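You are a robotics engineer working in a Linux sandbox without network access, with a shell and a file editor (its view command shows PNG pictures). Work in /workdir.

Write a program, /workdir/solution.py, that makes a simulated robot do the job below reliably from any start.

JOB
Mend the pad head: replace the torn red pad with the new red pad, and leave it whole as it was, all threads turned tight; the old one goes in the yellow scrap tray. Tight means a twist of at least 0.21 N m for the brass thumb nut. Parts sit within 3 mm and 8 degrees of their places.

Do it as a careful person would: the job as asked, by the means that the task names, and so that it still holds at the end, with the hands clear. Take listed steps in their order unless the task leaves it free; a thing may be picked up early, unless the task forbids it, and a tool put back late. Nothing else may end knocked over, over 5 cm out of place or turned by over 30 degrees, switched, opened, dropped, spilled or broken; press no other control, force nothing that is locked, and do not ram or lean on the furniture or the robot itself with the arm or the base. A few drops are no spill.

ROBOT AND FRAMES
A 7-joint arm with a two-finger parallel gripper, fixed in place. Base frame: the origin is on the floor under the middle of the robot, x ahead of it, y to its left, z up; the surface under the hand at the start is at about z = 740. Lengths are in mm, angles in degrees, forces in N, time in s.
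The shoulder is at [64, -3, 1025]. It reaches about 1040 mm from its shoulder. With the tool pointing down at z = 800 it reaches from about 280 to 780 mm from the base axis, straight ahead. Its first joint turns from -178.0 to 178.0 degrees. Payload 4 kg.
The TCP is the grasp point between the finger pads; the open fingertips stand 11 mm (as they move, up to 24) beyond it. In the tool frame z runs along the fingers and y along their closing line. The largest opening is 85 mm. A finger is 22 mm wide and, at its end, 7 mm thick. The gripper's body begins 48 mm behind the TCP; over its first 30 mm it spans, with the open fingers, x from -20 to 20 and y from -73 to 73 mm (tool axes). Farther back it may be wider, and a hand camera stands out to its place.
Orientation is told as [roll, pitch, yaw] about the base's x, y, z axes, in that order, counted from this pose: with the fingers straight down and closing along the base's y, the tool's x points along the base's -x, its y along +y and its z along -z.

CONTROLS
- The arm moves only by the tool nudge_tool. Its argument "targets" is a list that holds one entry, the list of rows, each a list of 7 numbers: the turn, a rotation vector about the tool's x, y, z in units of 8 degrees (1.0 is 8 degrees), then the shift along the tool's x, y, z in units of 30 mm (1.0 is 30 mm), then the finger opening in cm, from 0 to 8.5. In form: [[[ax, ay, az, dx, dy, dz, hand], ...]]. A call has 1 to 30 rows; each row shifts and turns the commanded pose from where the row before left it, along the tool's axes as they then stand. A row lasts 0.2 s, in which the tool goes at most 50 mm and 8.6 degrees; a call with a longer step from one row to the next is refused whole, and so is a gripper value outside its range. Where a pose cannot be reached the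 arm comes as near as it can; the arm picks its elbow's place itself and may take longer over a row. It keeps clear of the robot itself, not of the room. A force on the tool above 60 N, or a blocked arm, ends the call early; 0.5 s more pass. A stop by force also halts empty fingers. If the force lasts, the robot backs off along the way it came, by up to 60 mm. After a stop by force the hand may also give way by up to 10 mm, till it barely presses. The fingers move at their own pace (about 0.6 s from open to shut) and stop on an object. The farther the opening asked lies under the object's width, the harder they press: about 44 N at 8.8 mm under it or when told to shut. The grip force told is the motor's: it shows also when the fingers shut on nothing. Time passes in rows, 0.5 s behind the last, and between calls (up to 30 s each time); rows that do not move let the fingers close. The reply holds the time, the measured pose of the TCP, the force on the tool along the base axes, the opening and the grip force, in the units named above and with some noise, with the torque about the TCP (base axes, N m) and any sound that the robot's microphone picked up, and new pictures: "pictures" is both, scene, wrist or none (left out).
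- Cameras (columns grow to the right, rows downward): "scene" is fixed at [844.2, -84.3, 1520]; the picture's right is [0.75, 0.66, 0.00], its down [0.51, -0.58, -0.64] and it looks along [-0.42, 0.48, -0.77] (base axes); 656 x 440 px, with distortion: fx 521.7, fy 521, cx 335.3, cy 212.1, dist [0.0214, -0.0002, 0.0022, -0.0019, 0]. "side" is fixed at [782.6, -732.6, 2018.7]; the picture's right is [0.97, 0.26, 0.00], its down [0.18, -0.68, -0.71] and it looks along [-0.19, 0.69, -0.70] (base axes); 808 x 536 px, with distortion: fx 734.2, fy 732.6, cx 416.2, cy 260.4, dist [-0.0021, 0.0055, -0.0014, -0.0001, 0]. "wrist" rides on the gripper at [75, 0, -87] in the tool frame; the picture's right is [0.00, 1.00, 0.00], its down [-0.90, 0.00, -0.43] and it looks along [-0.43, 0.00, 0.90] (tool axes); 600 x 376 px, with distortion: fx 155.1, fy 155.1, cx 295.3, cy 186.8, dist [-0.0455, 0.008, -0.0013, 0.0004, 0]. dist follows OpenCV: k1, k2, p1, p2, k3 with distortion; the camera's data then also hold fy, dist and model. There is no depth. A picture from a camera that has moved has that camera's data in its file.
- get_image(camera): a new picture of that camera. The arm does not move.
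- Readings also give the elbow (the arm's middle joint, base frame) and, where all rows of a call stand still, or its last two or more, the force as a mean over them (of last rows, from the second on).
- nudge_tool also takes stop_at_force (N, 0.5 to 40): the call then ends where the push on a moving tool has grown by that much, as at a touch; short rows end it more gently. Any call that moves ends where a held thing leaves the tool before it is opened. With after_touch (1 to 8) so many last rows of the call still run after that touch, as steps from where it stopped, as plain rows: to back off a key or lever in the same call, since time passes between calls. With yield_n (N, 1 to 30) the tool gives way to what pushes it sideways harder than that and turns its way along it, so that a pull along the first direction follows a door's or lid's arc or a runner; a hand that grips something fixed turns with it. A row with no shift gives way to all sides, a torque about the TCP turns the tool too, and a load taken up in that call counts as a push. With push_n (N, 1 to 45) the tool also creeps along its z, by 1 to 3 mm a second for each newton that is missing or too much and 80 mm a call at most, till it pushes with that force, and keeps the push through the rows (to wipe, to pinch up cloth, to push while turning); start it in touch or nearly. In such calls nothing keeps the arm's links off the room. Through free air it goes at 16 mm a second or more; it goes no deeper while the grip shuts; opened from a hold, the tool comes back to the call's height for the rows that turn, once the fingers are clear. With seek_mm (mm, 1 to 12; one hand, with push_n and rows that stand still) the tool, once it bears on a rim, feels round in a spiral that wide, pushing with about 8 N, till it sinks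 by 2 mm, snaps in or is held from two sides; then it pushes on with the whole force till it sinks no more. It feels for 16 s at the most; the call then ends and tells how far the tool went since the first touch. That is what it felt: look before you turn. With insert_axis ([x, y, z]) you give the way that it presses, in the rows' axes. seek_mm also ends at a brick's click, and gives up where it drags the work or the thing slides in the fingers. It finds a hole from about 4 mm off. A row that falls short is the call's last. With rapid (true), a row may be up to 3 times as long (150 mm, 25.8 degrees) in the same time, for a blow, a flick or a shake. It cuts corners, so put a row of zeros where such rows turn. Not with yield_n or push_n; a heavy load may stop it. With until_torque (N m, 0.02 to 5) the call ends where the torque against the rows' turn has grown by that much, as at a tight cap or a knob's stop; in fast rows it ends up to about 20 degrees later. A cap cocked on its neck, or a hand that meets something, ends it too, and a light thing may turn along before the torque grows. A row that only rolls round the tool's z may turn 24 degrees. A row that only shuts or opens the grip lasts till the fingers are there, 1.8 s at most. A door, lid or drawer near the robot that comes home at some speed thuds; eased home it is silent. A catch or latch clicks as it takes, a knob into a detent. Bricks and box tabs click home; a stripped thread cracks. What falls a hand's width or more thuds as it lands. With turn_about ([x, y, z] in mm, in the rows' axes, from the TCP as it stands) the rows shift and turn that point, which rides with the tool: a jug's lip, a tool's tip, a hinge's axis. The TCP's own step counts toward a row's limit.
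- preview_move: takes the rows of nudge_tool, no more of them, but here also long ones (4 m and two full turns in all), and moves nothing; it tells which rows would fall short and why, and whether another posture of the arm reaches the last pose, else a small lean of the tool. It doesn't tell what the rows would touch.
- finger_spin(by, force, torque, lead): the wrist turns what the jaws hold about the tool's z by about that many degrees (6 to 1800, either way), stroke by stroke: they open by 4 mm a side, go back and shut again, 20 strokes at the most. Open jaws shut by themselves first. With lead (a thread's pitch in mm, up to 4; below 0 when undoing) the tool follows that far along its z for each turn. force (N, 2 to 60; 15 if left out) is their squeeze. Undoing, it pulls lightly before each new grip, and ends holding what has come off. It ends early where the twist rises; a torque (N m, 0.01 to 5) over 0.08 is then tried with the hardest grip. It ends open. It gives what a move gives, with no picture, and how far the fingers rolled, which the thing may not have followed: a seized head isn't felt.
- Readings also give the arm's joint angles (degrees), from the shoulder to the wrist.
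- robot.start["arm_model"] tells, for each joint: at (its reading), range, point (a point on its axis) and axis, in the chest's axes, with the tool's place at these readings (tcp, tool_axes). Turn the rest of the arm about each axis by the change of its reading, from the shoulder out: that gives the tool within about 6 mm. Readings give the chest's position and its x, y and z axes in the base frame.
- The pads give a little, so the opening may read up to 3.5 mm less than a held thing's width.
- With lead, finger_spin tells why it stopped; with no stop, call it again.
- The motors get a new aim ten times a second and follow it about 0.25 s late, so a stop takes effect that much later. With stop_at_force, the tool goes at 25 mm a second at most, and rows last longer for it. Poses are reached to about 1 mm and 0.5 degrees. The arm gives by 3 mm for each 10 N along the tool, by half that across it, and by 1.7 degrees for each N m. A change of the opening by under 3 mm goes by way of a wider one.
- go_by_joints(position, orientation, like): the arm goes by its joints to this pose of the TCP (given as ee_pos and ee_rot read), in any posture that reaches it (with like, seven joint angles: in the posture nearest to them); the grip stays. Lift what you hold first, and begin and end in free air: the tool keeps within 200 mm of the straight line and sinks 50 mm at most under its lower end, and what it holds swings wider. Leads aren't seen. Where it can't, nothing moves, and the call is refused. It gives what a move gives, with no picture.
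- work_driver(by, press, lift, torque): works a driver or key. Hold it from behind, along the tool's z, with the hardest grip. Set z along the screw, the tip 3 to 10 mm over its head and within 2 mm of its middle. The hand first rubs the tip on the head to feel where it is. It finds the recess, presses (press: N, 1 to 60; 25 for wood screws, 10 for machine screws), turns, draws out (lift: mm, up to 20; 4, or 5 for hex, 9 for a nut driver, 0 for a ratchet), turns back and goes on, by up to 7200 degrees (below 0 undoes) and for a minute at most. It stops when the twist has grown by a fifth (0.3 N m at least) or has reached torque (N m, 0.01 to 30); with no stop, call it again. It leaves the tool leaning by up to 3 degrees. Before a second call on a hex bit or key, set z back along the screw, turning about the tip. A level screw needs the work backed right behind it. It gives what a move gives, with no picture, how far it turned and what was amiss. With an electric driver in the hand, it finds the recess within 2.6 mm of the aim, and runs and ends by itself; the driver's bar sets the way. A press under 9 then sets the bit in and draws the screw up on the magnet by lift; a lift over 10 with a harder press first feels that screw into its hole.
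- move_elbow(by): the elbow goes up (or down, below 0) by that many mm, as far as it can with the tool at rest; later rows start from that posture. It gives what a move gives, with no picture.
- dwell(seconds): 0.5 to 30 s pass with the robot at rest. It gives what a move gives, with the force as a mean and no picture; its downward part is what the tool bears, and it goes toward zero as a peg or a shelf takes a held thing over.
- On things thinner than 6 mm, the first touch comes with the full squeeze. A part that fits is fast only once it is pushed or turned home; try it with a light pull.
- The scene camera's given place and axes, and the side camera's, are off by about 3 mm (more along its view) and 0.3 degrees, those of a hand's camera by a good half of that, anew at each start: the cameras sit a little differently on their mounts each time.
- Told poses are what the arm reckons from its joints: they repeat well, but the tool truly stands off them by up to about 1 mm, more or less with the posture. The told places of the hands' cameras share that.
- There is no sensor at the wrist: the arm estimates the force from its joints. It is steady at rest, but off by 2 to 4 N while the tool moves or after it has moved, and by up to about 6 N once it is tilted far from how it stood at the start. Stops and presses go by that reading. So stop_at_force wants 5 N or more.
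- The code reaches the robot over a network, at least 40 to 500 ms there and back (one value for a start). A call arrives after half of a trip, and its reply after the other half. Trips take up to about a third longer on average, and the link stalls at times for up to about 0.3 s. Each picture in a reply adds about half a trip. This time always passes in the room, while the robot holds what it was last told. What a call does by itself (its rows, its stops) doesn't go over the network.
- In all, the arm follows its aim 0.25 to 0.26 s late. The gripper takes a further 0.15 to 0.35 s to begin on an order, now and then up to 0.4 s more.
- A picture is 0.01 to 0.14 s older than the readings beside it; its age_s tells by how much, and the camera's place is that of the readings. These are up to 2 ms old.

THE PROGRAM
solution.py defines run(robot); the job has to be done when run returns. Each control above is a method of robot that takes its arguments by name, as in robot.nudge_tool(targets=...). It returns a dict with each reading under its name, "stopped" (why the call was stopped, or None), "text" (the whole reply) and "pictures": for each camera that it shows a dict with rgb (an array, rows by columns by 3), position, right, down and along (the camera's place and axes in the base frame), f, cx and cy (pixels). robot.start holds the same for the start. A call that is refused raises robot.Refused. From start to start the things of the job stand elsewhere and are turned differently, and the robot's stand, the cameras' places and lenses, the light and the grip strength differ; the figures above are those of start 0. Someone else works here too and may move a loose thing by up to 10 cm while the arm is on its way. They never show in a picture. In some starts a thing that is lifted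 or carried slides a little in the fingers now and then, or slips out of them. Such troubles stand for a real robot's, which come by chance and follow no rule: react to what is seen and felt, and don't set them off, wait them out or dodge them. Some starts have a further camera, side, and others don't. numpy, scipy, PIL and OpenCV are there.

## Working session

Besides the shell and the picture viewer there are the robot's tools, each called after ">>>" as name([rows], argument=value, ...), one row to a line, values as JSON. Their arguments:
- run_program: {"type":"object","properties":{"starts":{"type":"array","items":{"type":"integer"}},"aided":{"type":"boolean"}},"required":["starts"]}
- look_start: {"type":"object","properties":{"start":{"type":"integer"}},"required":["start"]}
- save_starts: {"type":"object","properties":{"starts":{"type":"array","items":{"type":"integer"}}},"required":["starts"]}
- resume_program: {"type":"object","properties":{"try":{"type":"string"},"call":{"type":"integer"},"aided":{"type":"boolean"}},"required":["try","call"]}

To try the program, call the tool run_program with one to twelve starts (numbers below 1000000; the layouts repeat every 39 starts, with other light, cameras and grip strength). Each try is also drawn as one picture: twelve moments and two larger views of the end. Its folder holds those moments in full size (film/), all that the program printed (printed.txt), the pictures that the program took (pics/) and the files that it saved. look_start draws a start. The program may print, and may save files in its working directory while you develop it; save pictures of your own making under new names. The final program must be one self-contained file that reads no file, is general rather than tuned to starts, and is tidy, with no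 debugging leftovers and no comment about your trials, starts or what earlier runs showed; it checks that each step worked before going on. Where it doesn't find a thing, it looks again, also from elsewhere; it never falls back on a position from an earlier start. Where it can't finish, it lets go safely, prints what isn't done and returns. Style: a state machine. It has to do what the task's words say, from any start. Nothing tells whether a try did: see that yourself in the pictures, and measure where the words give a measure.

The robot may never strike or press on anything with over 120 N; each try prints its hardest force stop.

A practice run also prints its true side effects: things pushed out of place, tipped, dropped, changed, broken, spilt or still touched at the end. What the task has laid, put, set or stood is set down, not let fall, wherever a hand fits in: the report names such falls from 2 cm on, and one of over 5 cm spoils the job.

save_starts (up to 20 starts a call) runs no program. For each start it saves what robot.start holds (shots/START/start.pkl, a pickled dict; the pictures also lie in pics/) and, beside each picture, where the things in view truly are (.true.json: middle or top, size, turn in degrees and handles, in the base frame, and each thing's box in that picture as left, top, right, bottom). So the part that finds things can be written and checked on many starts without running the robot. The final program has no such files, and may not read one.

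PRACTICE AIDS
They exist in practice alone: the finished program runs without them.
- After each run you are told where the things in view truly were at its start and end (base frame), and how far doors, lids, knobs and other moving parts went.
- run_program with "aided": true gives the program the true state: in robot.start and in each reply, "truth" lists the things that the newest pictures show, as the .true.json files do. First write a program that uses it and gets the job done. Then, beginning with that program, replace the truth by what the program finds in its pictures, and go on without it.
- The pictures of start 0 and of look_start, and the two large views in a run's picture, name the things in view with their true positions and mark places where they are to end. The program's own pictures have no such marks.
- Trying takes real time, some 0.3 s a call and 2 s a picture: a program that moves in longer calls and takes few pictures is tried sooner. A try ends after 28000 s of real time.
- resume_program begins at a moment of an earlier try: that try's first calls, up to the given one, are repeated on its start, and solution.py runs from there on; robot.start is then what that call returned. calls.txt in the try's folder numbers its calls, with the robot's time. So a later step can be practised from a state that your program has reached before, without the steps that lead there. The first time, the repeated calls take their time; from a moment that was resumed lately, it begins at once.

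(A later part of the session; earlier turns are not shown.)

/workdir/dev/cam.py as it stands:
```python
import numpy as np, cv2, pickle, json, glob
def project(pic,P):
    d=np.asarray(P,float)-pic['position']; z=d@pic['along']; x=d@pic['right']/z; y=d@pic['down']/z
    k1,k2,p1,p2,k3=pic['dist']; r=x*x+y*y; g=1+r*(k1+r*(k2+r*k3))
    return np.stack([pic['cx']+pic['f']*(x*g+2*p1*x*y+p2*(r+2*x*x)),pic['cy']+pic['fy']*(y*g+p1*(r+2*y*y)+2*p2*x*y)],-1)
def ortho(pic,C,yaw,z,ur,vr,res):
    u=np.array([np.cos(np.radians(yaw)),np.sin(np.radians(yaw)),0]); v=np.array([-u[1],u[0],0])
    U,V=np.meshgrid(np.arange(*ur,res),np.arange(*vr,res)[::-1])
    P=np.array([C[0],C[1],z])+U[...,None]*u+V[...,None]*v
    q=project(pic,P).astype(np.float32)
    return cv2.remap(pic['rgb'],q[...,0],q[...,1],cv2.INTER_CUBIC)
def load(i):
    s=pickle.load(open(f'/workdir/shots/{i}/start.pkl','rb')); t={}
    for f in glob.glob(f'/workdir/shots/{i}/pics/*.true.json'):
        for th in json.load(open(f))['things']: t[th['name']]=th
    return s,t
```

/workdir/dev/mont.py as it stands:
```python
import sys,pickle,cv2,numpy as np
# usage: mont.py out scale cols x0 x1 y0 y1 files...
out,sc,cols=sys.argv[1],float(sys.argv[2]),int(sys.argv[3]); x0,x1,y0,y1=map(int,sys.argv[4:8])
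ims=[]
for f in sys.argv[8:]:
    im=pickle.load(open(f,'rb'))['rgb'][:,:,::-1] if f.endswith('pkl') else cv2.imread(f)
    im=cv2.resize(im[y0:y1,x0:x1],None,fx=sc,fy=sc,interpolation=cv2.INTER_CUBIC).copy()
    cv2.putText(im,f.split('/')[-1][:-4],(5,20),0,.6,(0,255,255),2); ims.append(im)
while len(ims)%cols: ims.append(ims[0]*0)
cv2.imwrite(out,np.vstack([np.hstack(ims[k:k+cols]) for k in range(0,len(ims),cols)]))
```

>>> resume_program(try="005_start0", call=58, aided=true)

```text
start 0: the program ran to its end; ended at 337 s after 91 calls; force stops 0; side effects: ph red is still touched; picture: runs/006_start0/film.png
truly, at the start (base frame, mm): blue printing pad middle [433.0, 501.0, 783.0], turned -45.0 degrees; new red pad middle [312.0, 651.0, 761.0], turned -171.0 degrees; white printing pad middle [500.0, 433.0, 783.0], turned -45.0 degrees; clamp plate middle [467.0, 467.0, 777.0], turned -45.0 degrees; dust cover middle [467.0, 467.0, 796.0], turned -45.0 degrees; brass thumb nut middle [392.0, 541.0, 788.0], turned -45.0 degrees; brass thumb nut middle [541.0, 393.0, 788.0], turned -45.0 degrees; torn red pad middle [467.0, 467.0, 783.0], turned -45.0 degrees; yellow scrap tray top [620.0, 212.0, 744.0], turned -23.0 degrees; pad head middle [467.0, 467.0, 771.0], turned -45.0 degrees
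truly, at the end (base frame, mm): blue printing pad middle [432.0, 501.0, 785.0], turned -45.0 degrees; new red pad middle [466.0, 469.0, 835.0], turned 135.0 degrees; white printing pad middle [500.0, 433.0, 783.0], turned -45.0 degrees; clamp plate middle [393.0, 394.0, 746.0], turned -45.0 degrees; dust cover middle [233.0, 517.0, 756.0], turned -45.0 degrees; brass thumb nut middle [438.0, 226.0, 748.0], turned 0.0 degrees; brass thumb nut middle [389.0, 276.0, 748.0], turned -53.0 degrees; torn red pad middle [618.0, 211.0, 765.0], turned -49.0 degrees; yellow scrap tray top [620.0, 212.0, 744.0], turned -23.0 degrees; pad head middle [466.0, 467.0, 771.0], turned -45.0 degrees; leaflet middle [601.0, 743.0, 873.0], turned -35.0 degrees; scrap tray middle [620.0, 212.0, 760.0], turned -23.0 degrees
[0.1, 0.1, -44.8] F [1.0, -0.8, 0.0] T [0.04, 0.18, -0.04] w 33.9 g 12.4 j7 84.1 
go [620. 212. 770.] t 313.5 p [618.4, 210.2, 780.6] r [0.1, 0.1, -44.7] F [-0.1, -2.1, 1.4] T [0.27, 0.04, 0.07] w 33.9 g 12.7 j7 84.0 STOP
       stopped in row 6: the force on the tool changed by as much as was asked; the commanded pose now lies on the row's line, as far along as the tool got
go [618.4 210.2 780.6] t 315.2 p [618.4, 210.2, 780.7] r [0.1, 0.1, -44.7] F [-0.5, -2.2, 1.0] T [0.29, -0.01, 0.05] w 55.1 g 0.1 j7 84.0 
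       mean force: [-0.25, -2.31, 1.16]
go [620. 212. 850.] t 316.5 p [619.8, 212.6, 850.6] r [0.2, 0.1, -44.7] F [0.5, -1.6, 0.3] T [0.16, 0.14, -0.07] w 55.1 g 0.1 j7 86.8 
   TRUE torn red pad [618.0, 211.0, 765.0] -49.0 0 [744.0, 787.0]
go [516.2 417.4 850. ] t 318.8 p [517.1, 417.8, 850.2] r [0.0, -0.1, -44.8] F [0.2, -0.8, 0.4] T [-0.03, 0.06, -0.12] w 85.3 g 0.1 j7 67.5 
go [516.2 417.4 820. ] t 319.8 p [516.6, 417.9, 819.7] r [0.1, 0.1, -44.7] F [-0.4, 1.2, 1.6] T [-0.11, 0.06, -0.02] w 85.3 g 0.1 j7 66.7 
go [424.3 509.3 820. ] t 321.7 p [425.6, 510.6, 820.0] r [0.1, -0.1, -44.8] F [-1.0, -0.3, 1.3] T [0.01, -0.05, 0.05] w 85.3 g 0.1 j7 56.3 
go [466.7 466.9 820. ] t 324.8 p [467.8, 467.8, 820.0] r [0.1, 0.0, 35.0] F [0.9, 0.6, 0.5] T [-0.08, 0.19, -0.1] w 85.3 g 0.0 j7 135.6 
go [392.5 541.1 810. ] t 326.4 p [395.1, 541.9, 818.1] r [-0.9, -0.4, 34.5] F [1.2, -4.5, 10.1] T [-0.23, -0.24, -0.21] w 85.5 g 1.6 j7 128.3 
go [392.5 541.1 850. ] t 327.7 p [393.0, 542.0, 849.7] r [0.0, 0.0, 34.8] F [-1.6, -0.2, 0.8] T [-0.01, -0.22, -0.06] w 85.3 g 0.1 j7 129.4 
go [312. 651. 850.] t 329.4 p [314.1, 652.3, 849.7] r [-0.2, 0.3, 8.7] F [-1.1, -0.6, 0.4] T [0.02, -0.14, -0.09] w 60.0 g 0.0 j7 107.5 
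go [312. 651. 775.] t 330.7 p [314.1, 652.1, 775.5] r [-0.1, 0.3, 8.8] F [-1.2, -3.0, -0.4] T [0.33, -0.05, -0.14] w 60.0 g 0.1 j7 104.4 
go [312. 651. 775.] t 332.6 p [314.2, 652.2, 775.6] r [-0.1, 0.3, 8.8] F [-0.4, -4.1, 1.5] T [0.31, -0.11, -0.09] w 33.9 g 13.4 j7 104.4 
       mean force: [-0.89, -3.61, 0.84]
go [312. 651. 850.] t 334.1 p [313.5, 652.4, 849.9] r [-0.1, 0.4, 8.8] F [-0.8, -0.9, -1.1] T [0.13, 0.02, -0.08] w 33.9 g 13.3 j7 107.6 
   TRUE new red pad [311.0, 652.0, 836.0] -171.0 0 [814.0, 857.0]
go [466.7 466.9 850. ] t 336.9 p [467.7, 467.1, 849.5] r [-0.1, 0.2, -45.0] F [0.2, 1.1, -0.1] T [-0.14, 0.19, -0.03] w 33.9 g 12.8 j7 60.5 
       mean force: [0.42, 0.54, -0.29]
   TRUE new red pad [466.0, 469.0, 835.0] 135.0 0 [814.0, 857.0]
```

```bash
cd /workdir/runs/006_start0; grep -v "mean force\|stopped in row" printed.txt | sed -n '2,62p' | sed 's/ T \[[^]]*\]//; s/ r \[[^]]*\]//' | cut -c1-130; ls -l --time-style=full-iso d0.pkl d3.pkl d4.pkl d22.pkl| cut -c 40-; python3 ../../dev/mont.py ../../pics/z.jpg 1.8 4 170 420 0 300 d0.pkl d1.pkl d3.pkl d5.pkl d6.pkl d7.pkl d9.pkl d10.pkl d11.pkl d12.pkl d16.pkl d17.pkl
```

```text
go [392.5 541.1 845. ] t 161.9 p [392.2, 541.2, 845.0] F [-1.6, 0.1, -1.5] w 28.7 g 10.6 j7 54.9 
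go [410.1 495.2 845. ] t 163.5 p [409.8, 495.5, 845.4] F [0.2, 0.3, -0.2] w 28.7 g 11.4 j7 55.0 
go [321.7 470.4 845. ] t 165.2 p [321.8, 470.4, 844.8] F [-0.4, -0.7, 0.4] w 28.7 g 10.9 j7 43.1 
go [438.4 226.5 790. ] t 167.3 p [437.4, 225.8, 788.7] F [0.1, -0.5, 0.3] w 28.7 g 11.4 j7 59.7 
go [438.4 226.5 772. ] t 168.6 p [437.7, 226.6, 772.4] F [0.4, -1.4, 2.6] w 28.7 g 11.5 j7 58.2 
go [438.4 226.5 760. ] t 169.9 p [437.8, 226.6, 772.2] F [0.1, -0.4, -0.4] w 28.7 g 10.7 j7 58.2 STOP
go [437.8 226.6 772.2] t 171.6 p [437.7, 226.6, 772.2] F [-0.2, -0.3, -0.4] w 44.7 g 0.0 j7 58.2 
go [438.4 226.5 800. ] t 172.6 p [439.2, 226.6, 800.7] F [-2.6, -0.5, 1.5] w 44.7 g 0.0 j7 60.7 
   TRUE brass thumb nut [438.0, 226.0, 748.0] 0.0 0 [740.0, 756.0]
   TRUE brass thumb nut [541.0, 393.0, 788.0] -45.0 0 [780.0, 796.0]
go [438.4 226.5 850. ] t 174.0 p [438.3, 227.0, 851.0] F [0.2, -0.6, 0.5] w 44.7 g 0.1 j7 64.9 
go [540.9 392.7 850. ] t 175.9 p [541.1, 393.0, 849.6] F [-0.6, -1.0, 0.9] w 44.7 g 0.0 j7 31.2 
go [540.9 392.7 807. ] t 177.8 p [540.6, 393.4, 807.4] F [-1.9, -1.7, -0.7] w 39.7 g 0.0 j7 30.0 
back t 180.9 p [540.8, 393.0, 807.6] F [0.5, 0.4, 0.5] w 39.7 g 0.1 j7 -77.3 
undo t 186.2 p [540.8, 392.7, 809.1] F [-1.1, -0.3, -1.2] w 29.6 g 39.8 j7 141.0 
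back t 191.9 p [540.7, 393.0, 808.3] F [-0.1, -1.2, -0.1] w 38.0 g 0.0 j7 -80.2 
undo t 197.3 p [540.9, 392.8, 809.4] F [-1.6, 1.1, -0.2] w 29.9 g 15.3 j7 139.3 
back t 202.9 p [541.2, 392.8, 809.2] F [1.2, -2.0, -1.9] w 38.3 g 0.0 j7 -82.7 
undo t 208.3 p [540.8, 392.9, 811.0] F [-1.6, 1.4, -0.8] w 28.7 g 9.9 j7 140.6 
back t 213.8 p [541.2, 393.4, 810.1] F [-0.1, -0.5, 1.1] w 37.7 g 0.0 j7 -78.0 
undo t 219.3 p [540.6, 392.8, 812.1] F [-2.1, -2.0, 0.3] w 29.6 g 14.6 j7 140.1 
back t 224.7 p [540.7, 393.2, 812.1] F [0.4, -1.8, 1.3] w 38.0 g 0.1 j7 -80.1 
undo t 230.0 p [541.2, 393.3, 813.0] F [-0.1, -1.2, -0.1] w 29.9 g 14.5 j7 140.7 
back t 235.6 p [541.0, 392.4, 813.2] F [-1.2, -0.3, 1.7] w 38.3 g 0.0 j7 -78.3 
undo t 241.0 p [540.6, 392.9, 814.8] F [-2.3, -0.6, -1.5] w 29.3 g 11.9 j7 139.0 
back t 246.4 p [541.0, 393.1, 814.8] F [-0.6, 0.6, -1.5] w 38.0 g 0.1 j7 -78.6 
undo t 251.8 p [541.0, 393.0, 815.3] F [-1.5, 1.7, -1.5] w 28.7 g 12.2 j7 139.7 
pull t 252.7 p [541.0, 393.0, 815.3] F [-0.5, 1.9, -3.0] w 28.7 g 12.5 j7 139.6 
ret t 253.6 p [541.0, 393.0, 815.3] F [-1.1, 1.0, -1.3] w 28.7 g 12.3 j7 139.6 
back t 259.1 p [541.2, 392.7, 816.4] F [0.1, -0.2, -1.7] w 37.7 g 0.1 j7 -80.6 
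undo t 264.5 p [541.0, 392.7, 816.6] F [-0.2, -0.1, 0.4] w 29.6 g 15.7 j7 140.0 
pull t 265.4 p [540.9, 393.1, 818.5] F [-0.8, 0.4, -1.8] w 29.6 g 14.9 j7 140.0 
strokes 8
   TRUE brass thumb nut [438.0, 226.0, 748.0] 0.0 0 [740.0, 756.0]
   TRUE brass thumb nut [541.0, 393.0, 797.0] 21.0 0 [789.0, 806.0]
go [540.9 392.7 826.8] t 267.3 p [540.6, 392.9, 828.7] F [-1.8, -1.1, -1.9] w 29.6 g 15.1 j7 140.3 
go [540.9 392.7 845. ] t 270.0 p [541.1, 393.5, 847.3] F [-0.7, 0.3, -2.0] w 29.6 g 15.1 j7 70.7 
go [388.9 276.  845. ] t 271.9 p [388.7, 276.0, 847.2] F [0.2, 0.4, 0.0] w 29.6 g 14.9 j7 52.7 
go [388.9 276.  772. ] t 273.0 p [388.8, 276.4, 773.8] F [2.2, 1.5, -1.1] w 29.6 g 15.1 j7 46.7 
go [388.9 276.  760. ] t 274.8 p [388.9, 276.6, 769.0] F [1.1, -0.9, 0.3] w 29.6 g 14.7 j7 46.3 STOP
go [388.9 276.6 769. ] t 276.5 p [388.9, 276.6, 769.0] F [1.3, -1.1, 0.1] w 45.2 g 0.0 j7 46.3 
go [388.9 276.  850. ] t 277.9 p [388.6, 275.2, 850.7] F [0.2, 1.1, -0.9] w 45.2 g 0.1 j7 53.7 
go [466.7 466.9 850. ] t 279.8 p [466.8, 466.1, 850.2] F [0.7, -0.3, 1.2] w 71.9 g 0.1 j7 61.6 
go [466.7 466.9 792. ] t 281.6 p [467.0, 466.3, 792.6] F [2.1, -1.0, -0.5] w 71.9 g 0.1 j7 59.2 
go [466.7 466.9 792. ] t 283.6 p [467.3, 466.6, 792.8] F [1.7, -1.1, 0.1] w 56.0 g 35.1 j7 59.1 
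go [466.7 466.9 835. ] t 287.2 p [467.2, 466.2, 835.1] F [0.9, -0.3, -3.1] w 56.0 g 34.5 j7 60.8 
   TRUE blue printing pad [433.0, 501.0, 783.0] -45.0 0 [762.0, 805.0]
   TRUE new red pad [312.0, 651.0, 761.0] -171.0 0 [740.0, 783.0]
   TRUE white printing pad [501.0, 433.0, 783.0] -45.0 0 [762.0, 805.0]
   TRUE clamp plate [467.0, 467.0, 819.0] -45.0 1 [813.0, 826.0]
   TRUE torn red pad [467.0, 467.0, 783.0] -45.0 0 [762.0, 805.0]
   TRUE pad head [467.0, 467.0, 771.0] -45.0 0 [749.0, 793.0]
go [392.5 392.7 835. ] t 289.6 p [393.0, 392.8, 834.7] F [0.0, -1.2, -1.2] w 56.0 g 34.8 j7 49.5 
go [392.5 392.7 770. ] t 290.9 p [393.5, 392.7, 770.2] F [-0.5, -1.0, -1.7] w 56.0 g 34.4 j7 46.4 
go [392.5 392.7 755. ] t 293.4 p [393.6, 393.0, 761.7] F [0.2, -0.9, -0.4] w 56.0 g 34.3 j7 46.0 STOP
go [393.6 393.  761.7] t 295.9 p [392.6, 392.4, 761.8] F [0.1, 0.2, 1.2] w 72.5 g 0.1 j7 45.9 
go [392.5 392.7 850. ] t 297.4 p [392.0, 392.1, 850.3] F [-0.8, -1.4, 0.0] w 72.5 g 0.1 j7 50.9 
   TRUE clamp plate [393.0, 394.0, 746.0] -45.0 0 [740.0, 752.0]
go [466.7 466.9 850. ] t 299.2 p [467.0, 466.0, 850.6] F [-1.5, -2.2, 1.5] w 55.7 g 0.0 j7 61.3 
go [466.7 466.9 797. ] t 300.9 p [466.5, 465.8, 797.0] F [1.3, -1.6, -1.0] w 55.7 g 0.1 j7 59.7 
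go [466.7 466.9 797. ] t 303.0 p [467.0, 465.9, 797.4] F [3.5, 1.7, -1.5] w 33.9 g 12.9 j7 59.4 
-23 13:41:49.732005287 +0000 d0.pkl
-23 13:46:07.938873652 +0000 d22.pkl
-23 13:42:05.555236463 +0000 d3.pkl
-23 13:44:38.371137414 +0000 d4.pkl
```

View /workdir/pics/z.jpg

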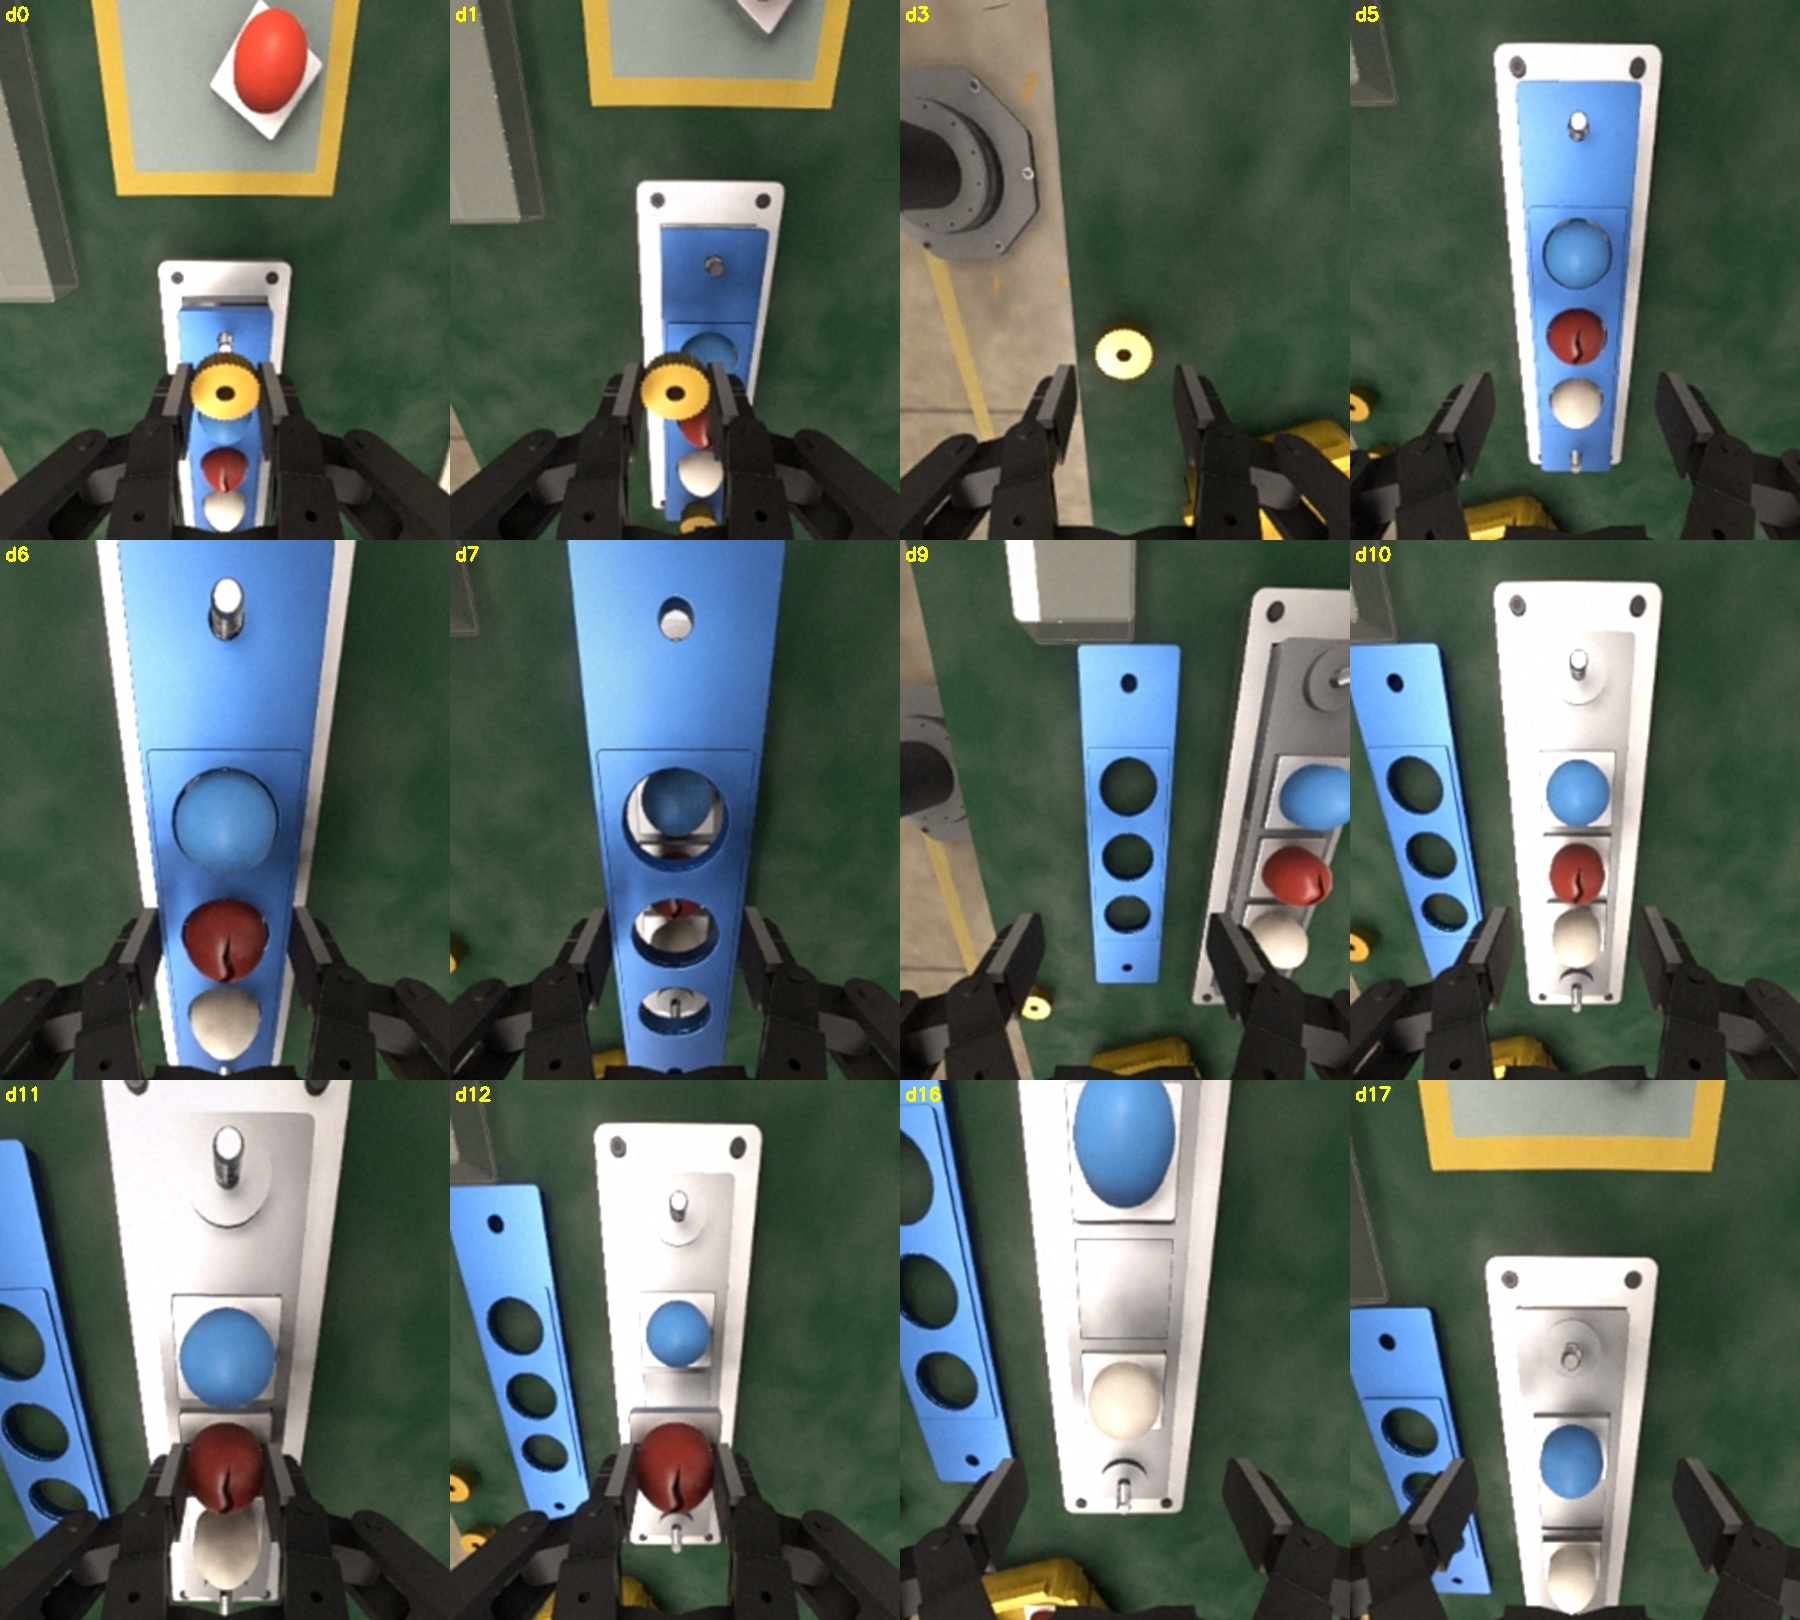

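```bash
cd /workdir; cat > dev/orth.py <<'E'
import sys; sys.path.insert(0,'/workdir/dev')
from cam import *
def grid(f,C,yaw,z,ur,vr,res=0.2):
    p=pickle.load(open(f,'rb')); im=ortho(p,C,yaw,z,ur,vr,res)[:,:,::-1].copy()
    for a in range(int(np.ceil(ur[0]/10))*10,ur[1],10):
        x=int((a-ur[0])/res); cv2.line(im,(x,0),(x,8),(0,0,255),1); cv2.putText(im,str(a),(x-12,20),0,.35,(0,255,255),1)
        for b in range(int(np.ceil(vr[0]/10))*10,vr[1],10):
            cv2.circle(im,(x,int((vr[1]-res-b)/res)),1,(0,0,255),-1)
    cv2.putText(im,f'{f[-7:-4]} z={z}',(5,40),0,.5,(0,255,255),1)
    return im
if __name__=='__main__':
    C=(466.7,466.9); r='runs/006_start0/'
    rows=[np.hstack([grid(r+'d17.pkl',C,-45,749,(-170,-70),(-45,45)),grid(r+'d16.pkl',C,-45,765,(-50,50),(-45,45)),grid('runs/003_start0/a2.pkl',C,-45,796,(-155,-55),(-45,45))]),
      grid(r+'d9.pkl',(393,394),-45,749,(-150,150),(-45,45)),
      np.hstack([grid('runs/004_start0/b2.pkl',(233,517),-45,772,(-100,100),(-45,45)),grid('runs/003_start0/a8.pkl',(312,651),9,749,(-50,50),(-45,45))])]
    cv2.imwrite('pics/z.jpg',np.vstack(rows))
E
python3 dev/orth.py
```

```text
(no output)
```

View /workdir/pics/z.jpg

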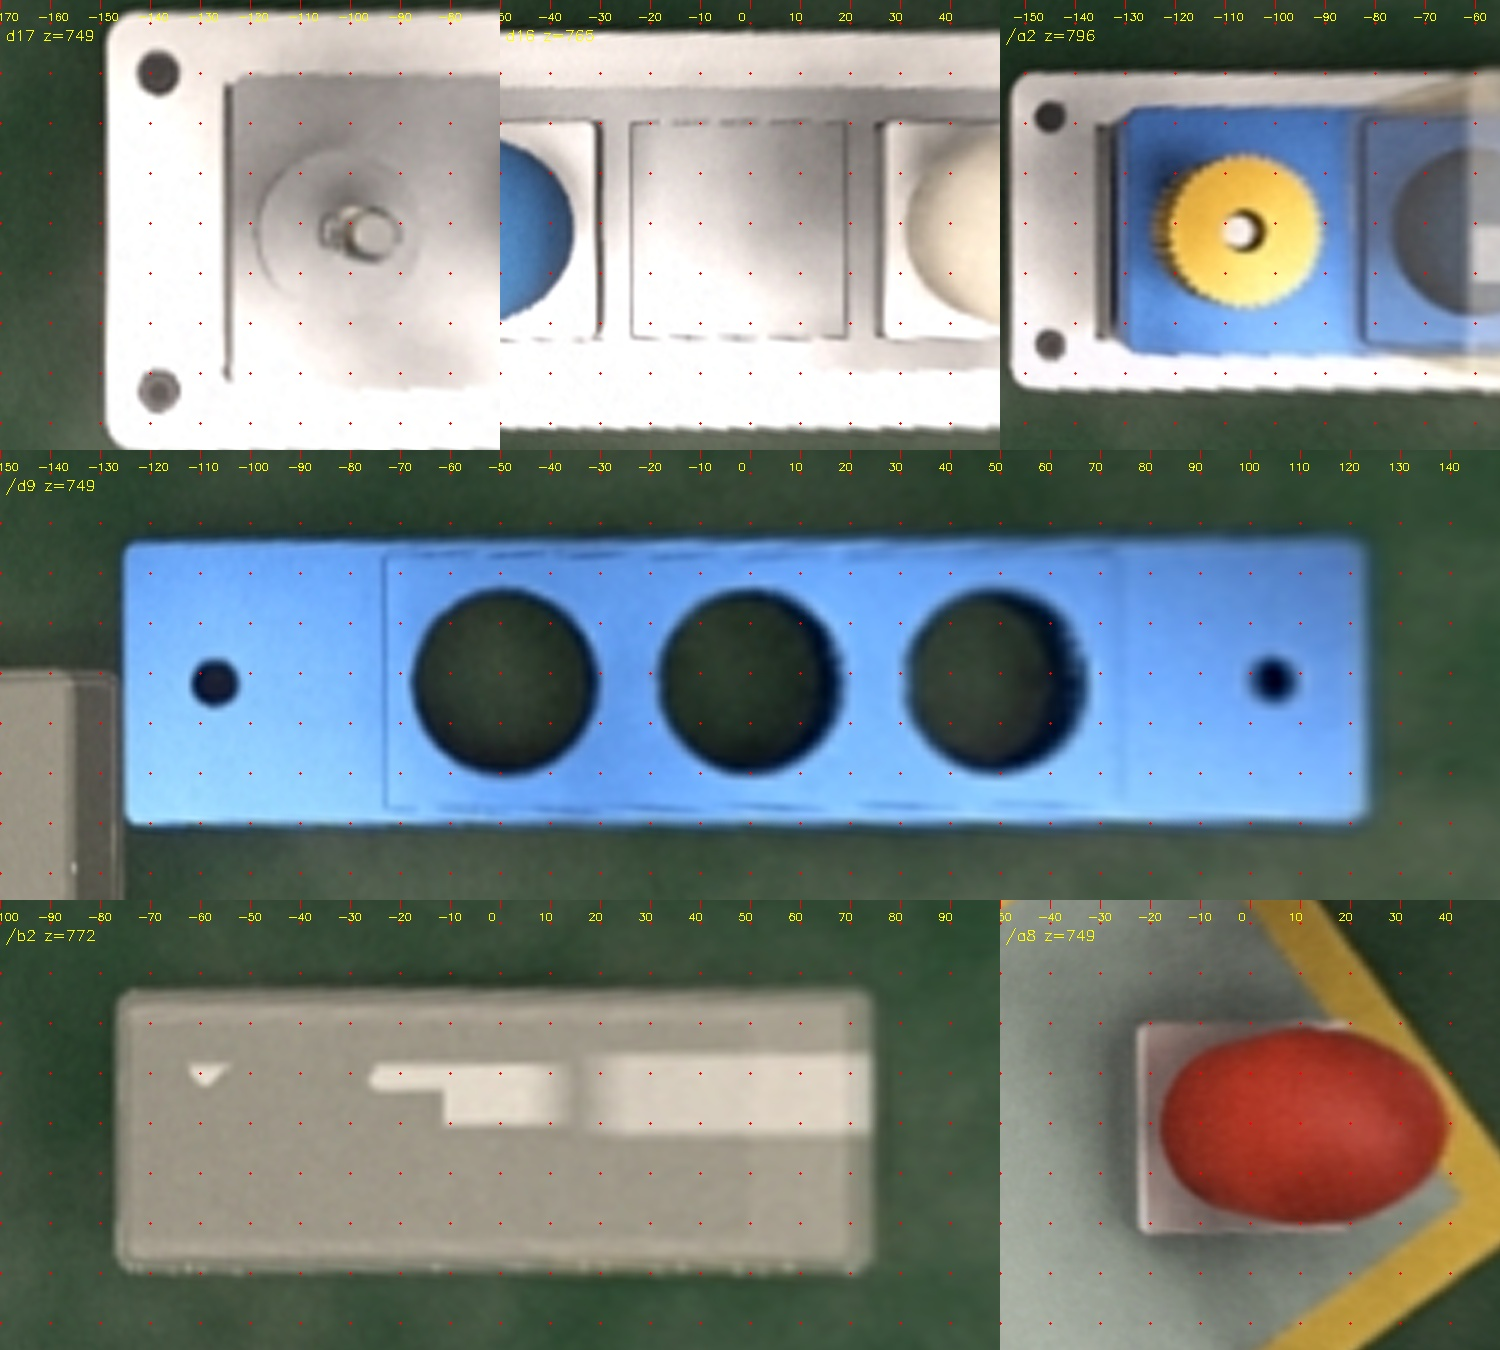

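```bash
cd /workdir; cat > dev/arm0.py <<'E'
import numpy as np, pickle, json, cv2
from scipy.spatial.transform import Rotation
DOWN=np.diag([-1.,1,-1]); UP=np.array([0,0,1.])
def turn(yaw,pitch=0.0): return Rotation.from_euler('ZY',[yaw,pitch],degrees=True).as_matrix()
def wrap(a,period=360.0): return (a+period/2)%period-period/2
def bearing(v): return np.degrees(np.arctan2(v[1],v[0]))
STD=('time_s','ee_pos','ee_rot','ft_force','wrist_torque','width','grip_force','joint angles','elbow','chest position','chest axes','mean force')
class Arm:
    def __init__(s,robot):
        s.robot=robot; s.read(robot.start,'start'); s.aim=s.pos.copy(); s.aim_rot=s.rot.copy(); s.opening=85.
    def read(s,rep,tag):
        s.last=rep; s.pos=np.array(rep['ee_pos']); s.rot=Rotation.from_euler('xyz',rep['ee_rot'],degrees=True).as_matrix()
        ex=[l for l in rep['text'].split('\n') if not l.startswith('joints allow') and l.split(':')[0] not in STD]
        print(tag,'t',rep['time_s'],'p',rep['ee_pos'],'r',rep['ee_rot'],'F',rep.get('mean force',rep['ft_force']),'Tz',rep['wrist_torque'][2],'w',rep['width'],'g',rep['grip_force'],'j7',rep['joint angles'][6],' | '.join(ex)[:250])
        return rep
    def send(s,poses,tag='',**kw):
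        for k in range(0,len(poses),30):
            part=poses[k:k+30]; rows=[]; p,R=s.aim,s.aim_rot
            for q,S,w in part:
                T=(R@DOWN).T
                rows.append([float(x) for x in (*Rotation.from_matrix(T@S@DOWN).as_rotvec(degrees=True)/8,*(T@(q-p)/30),w/10)]); p,R=q,S
            rep=s.read(s.robot.nudge_tool(targets=[rows],**kw),tag)
            if rep['stopped'] or 'out of reach' in rep['text']:
                d=p-s.aim; 
                if "row's line" in rep['text'] and d@d>0: s.aim=s.aim+d*((s.pos-s.aim)@d)/(d@d)
                else: s.aim,s.aim_rot=s.pos.copy(),s.rot.copy()
                return rep
            s.aim,s.aim_rot,s.opening=p,R,w
        return rep
    def go(s,pos=None,yaw=None,w=None,step=35,still=0,tag='go',**kw):
        pos=s.aim if pos is None else np.array(pos,float); y0=bearing(s.aim_rot[:,0]); w=s.opening if w is None else w
        dy=0 if yaw is None else wrap(yaw-y0)
        j=s.last['joint angles'][6]+dy-wrap(bearing(pos)-bearing(s.aim))
        if abs(j)>185: dy-=360*np.sign(j)
        n=int(max(1,np.ceil(np.linalg.norm(pos-s.aim)/step),np.ceil(abs(dy)/8)))
        poses=[(s.aim+(pos-s.aim)*f,turn(y0+dy*f),w) for f in np.arange(1,n+1)/n]
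        return s.send(poses+poses[-1:]*still,tag,**kw)
    def snap(s,name,cam='wrist'):
        rep=s.robot.get_image(camera=cam); pic=dict(rep['pictures'][cam]); pic['tcp']=s.pos; pic['R']=s.rot; pic['truth']=rep.get('truth'); pic['width']=s.last['width']
        pickle.dump(pic,open(f'{name}.pkl','wb')); return rep
def truth(rep,name): return [t for t in rep['truth'] if t['name']==name]
E
cat > dev/e5.py <<'E'
def run(robot):
    a=Arm(robot)
    n=[np.array(t['centre']) for t in truth(robot.start,'brass thumb nut')+truth(robot.start,'clamp plate')+truth(robot.start,'dust cover')]
    C=np.array(truth(robot.start,'clamp plate')[0]['centre'])*[1,1,0]
    def H(u,v,z): return C+turn(-45)@[u,v,z]
    def held(name,rep=None):
        for t in truth(rep or a.last,name): print('    HELD',name,np.round(a.rot.T@(t['centre']-a.pos),1),round(wrap(t['yaw']-bearing(a.rot[:,0]),90),1),t['tilt'],'at',t['centre'])
    a.go([*H(0,-60,0)[:2],1000],-45); a.go(H(0,-60,940),still=1); a.snap('v0')
    a.go(H(-85,0,845),still=1); a.snap('v1')
    a.go(H(140,0,845),still=1); a.snap('v2')
    a.go(H(85,0,845),135,still=1); a.snap('v3')
    a.go(H(-140,0,845),still=1); a.snap('v4')
    a.go(H(0,0,850),-45,75); 
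    goal=H(0,0,812); a.go(goal,still=1)
    for k in range(3):
        print('   ERR',np.round(a.pos-goal,1)); a.go(a.aim+goal-a.pos,still=1,tag='settle')
    print('   ERR',np.round(a.pos-goal,1))
    a.go(w=50,still=1); held('dust cover',a.snap('c0'))
    a.go(H(0,0,850),step=10); held('dust cover')
    a.go(H(0,-130,850)); held('dust cover',a.snap('c1'))
    a.go(H(-200,-130,850)); held('dust cover')
    a.go(H(0,0,850)); held('dust cover',a.snap('c2'))
    if a.last['width']>54:
        a.go(H(0,0,820),step=5,stop_at_force=6); a.go(H(0,0,805),step=2,stop_at_force=6); held('dust cover')
    a.go(w=75); a.go(H(0,0,870)); held('dust cover',a.snap('c3'))
    for k in range(2):
        t=truth(a.snap(f's{k}','scene'),'new red pad') or truth(robot.start,'new red pad'); t=t[0]; P=np.array(t['centre'])*[1,1,0]
        print('   PAD',t['centre'],t['yaw'],t['tilt'])
        if t['tilt']>10: break
        y=-45+wrap(t['yaw']+45-35,90)+35
        a.go(P+850*UP,y,60,still=1); t=truth(a.snap(f'p{k}0'),'new red pad')[0]; P=np.array(t['centre'])*[1,1,0]; y+=wrap(t['yaw']-y,90)
        print('   PAD',t['centre'],t['yaw'])
        a.go(P+850*UP,y); a.go(P+810*UP); a.go(P+(764.5 if k==0 else 775)*UP,step=5,stop_at_force=8)
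        a.go(w=36 if k==0 else 28,still=1); held('new red pad',a.snap(f'p{k}1'))
        a.go(P+850*UP,step=15); held('new red pad')
        a.go(H(0,0,850),-45); held('new red pad',a.snap(f'p{k}2'))
        a.go(P+850*UP,y); held('new red pad'); a.go(P+790*UP); held('new red pad');  a.go(P+755*UP,step=4,stop_at_force=6); a.go(w=60); a.go(P+850*UP)
E
cat dev/arm0.py dev/e5.py > solution.py
```

```text
(no output)
```

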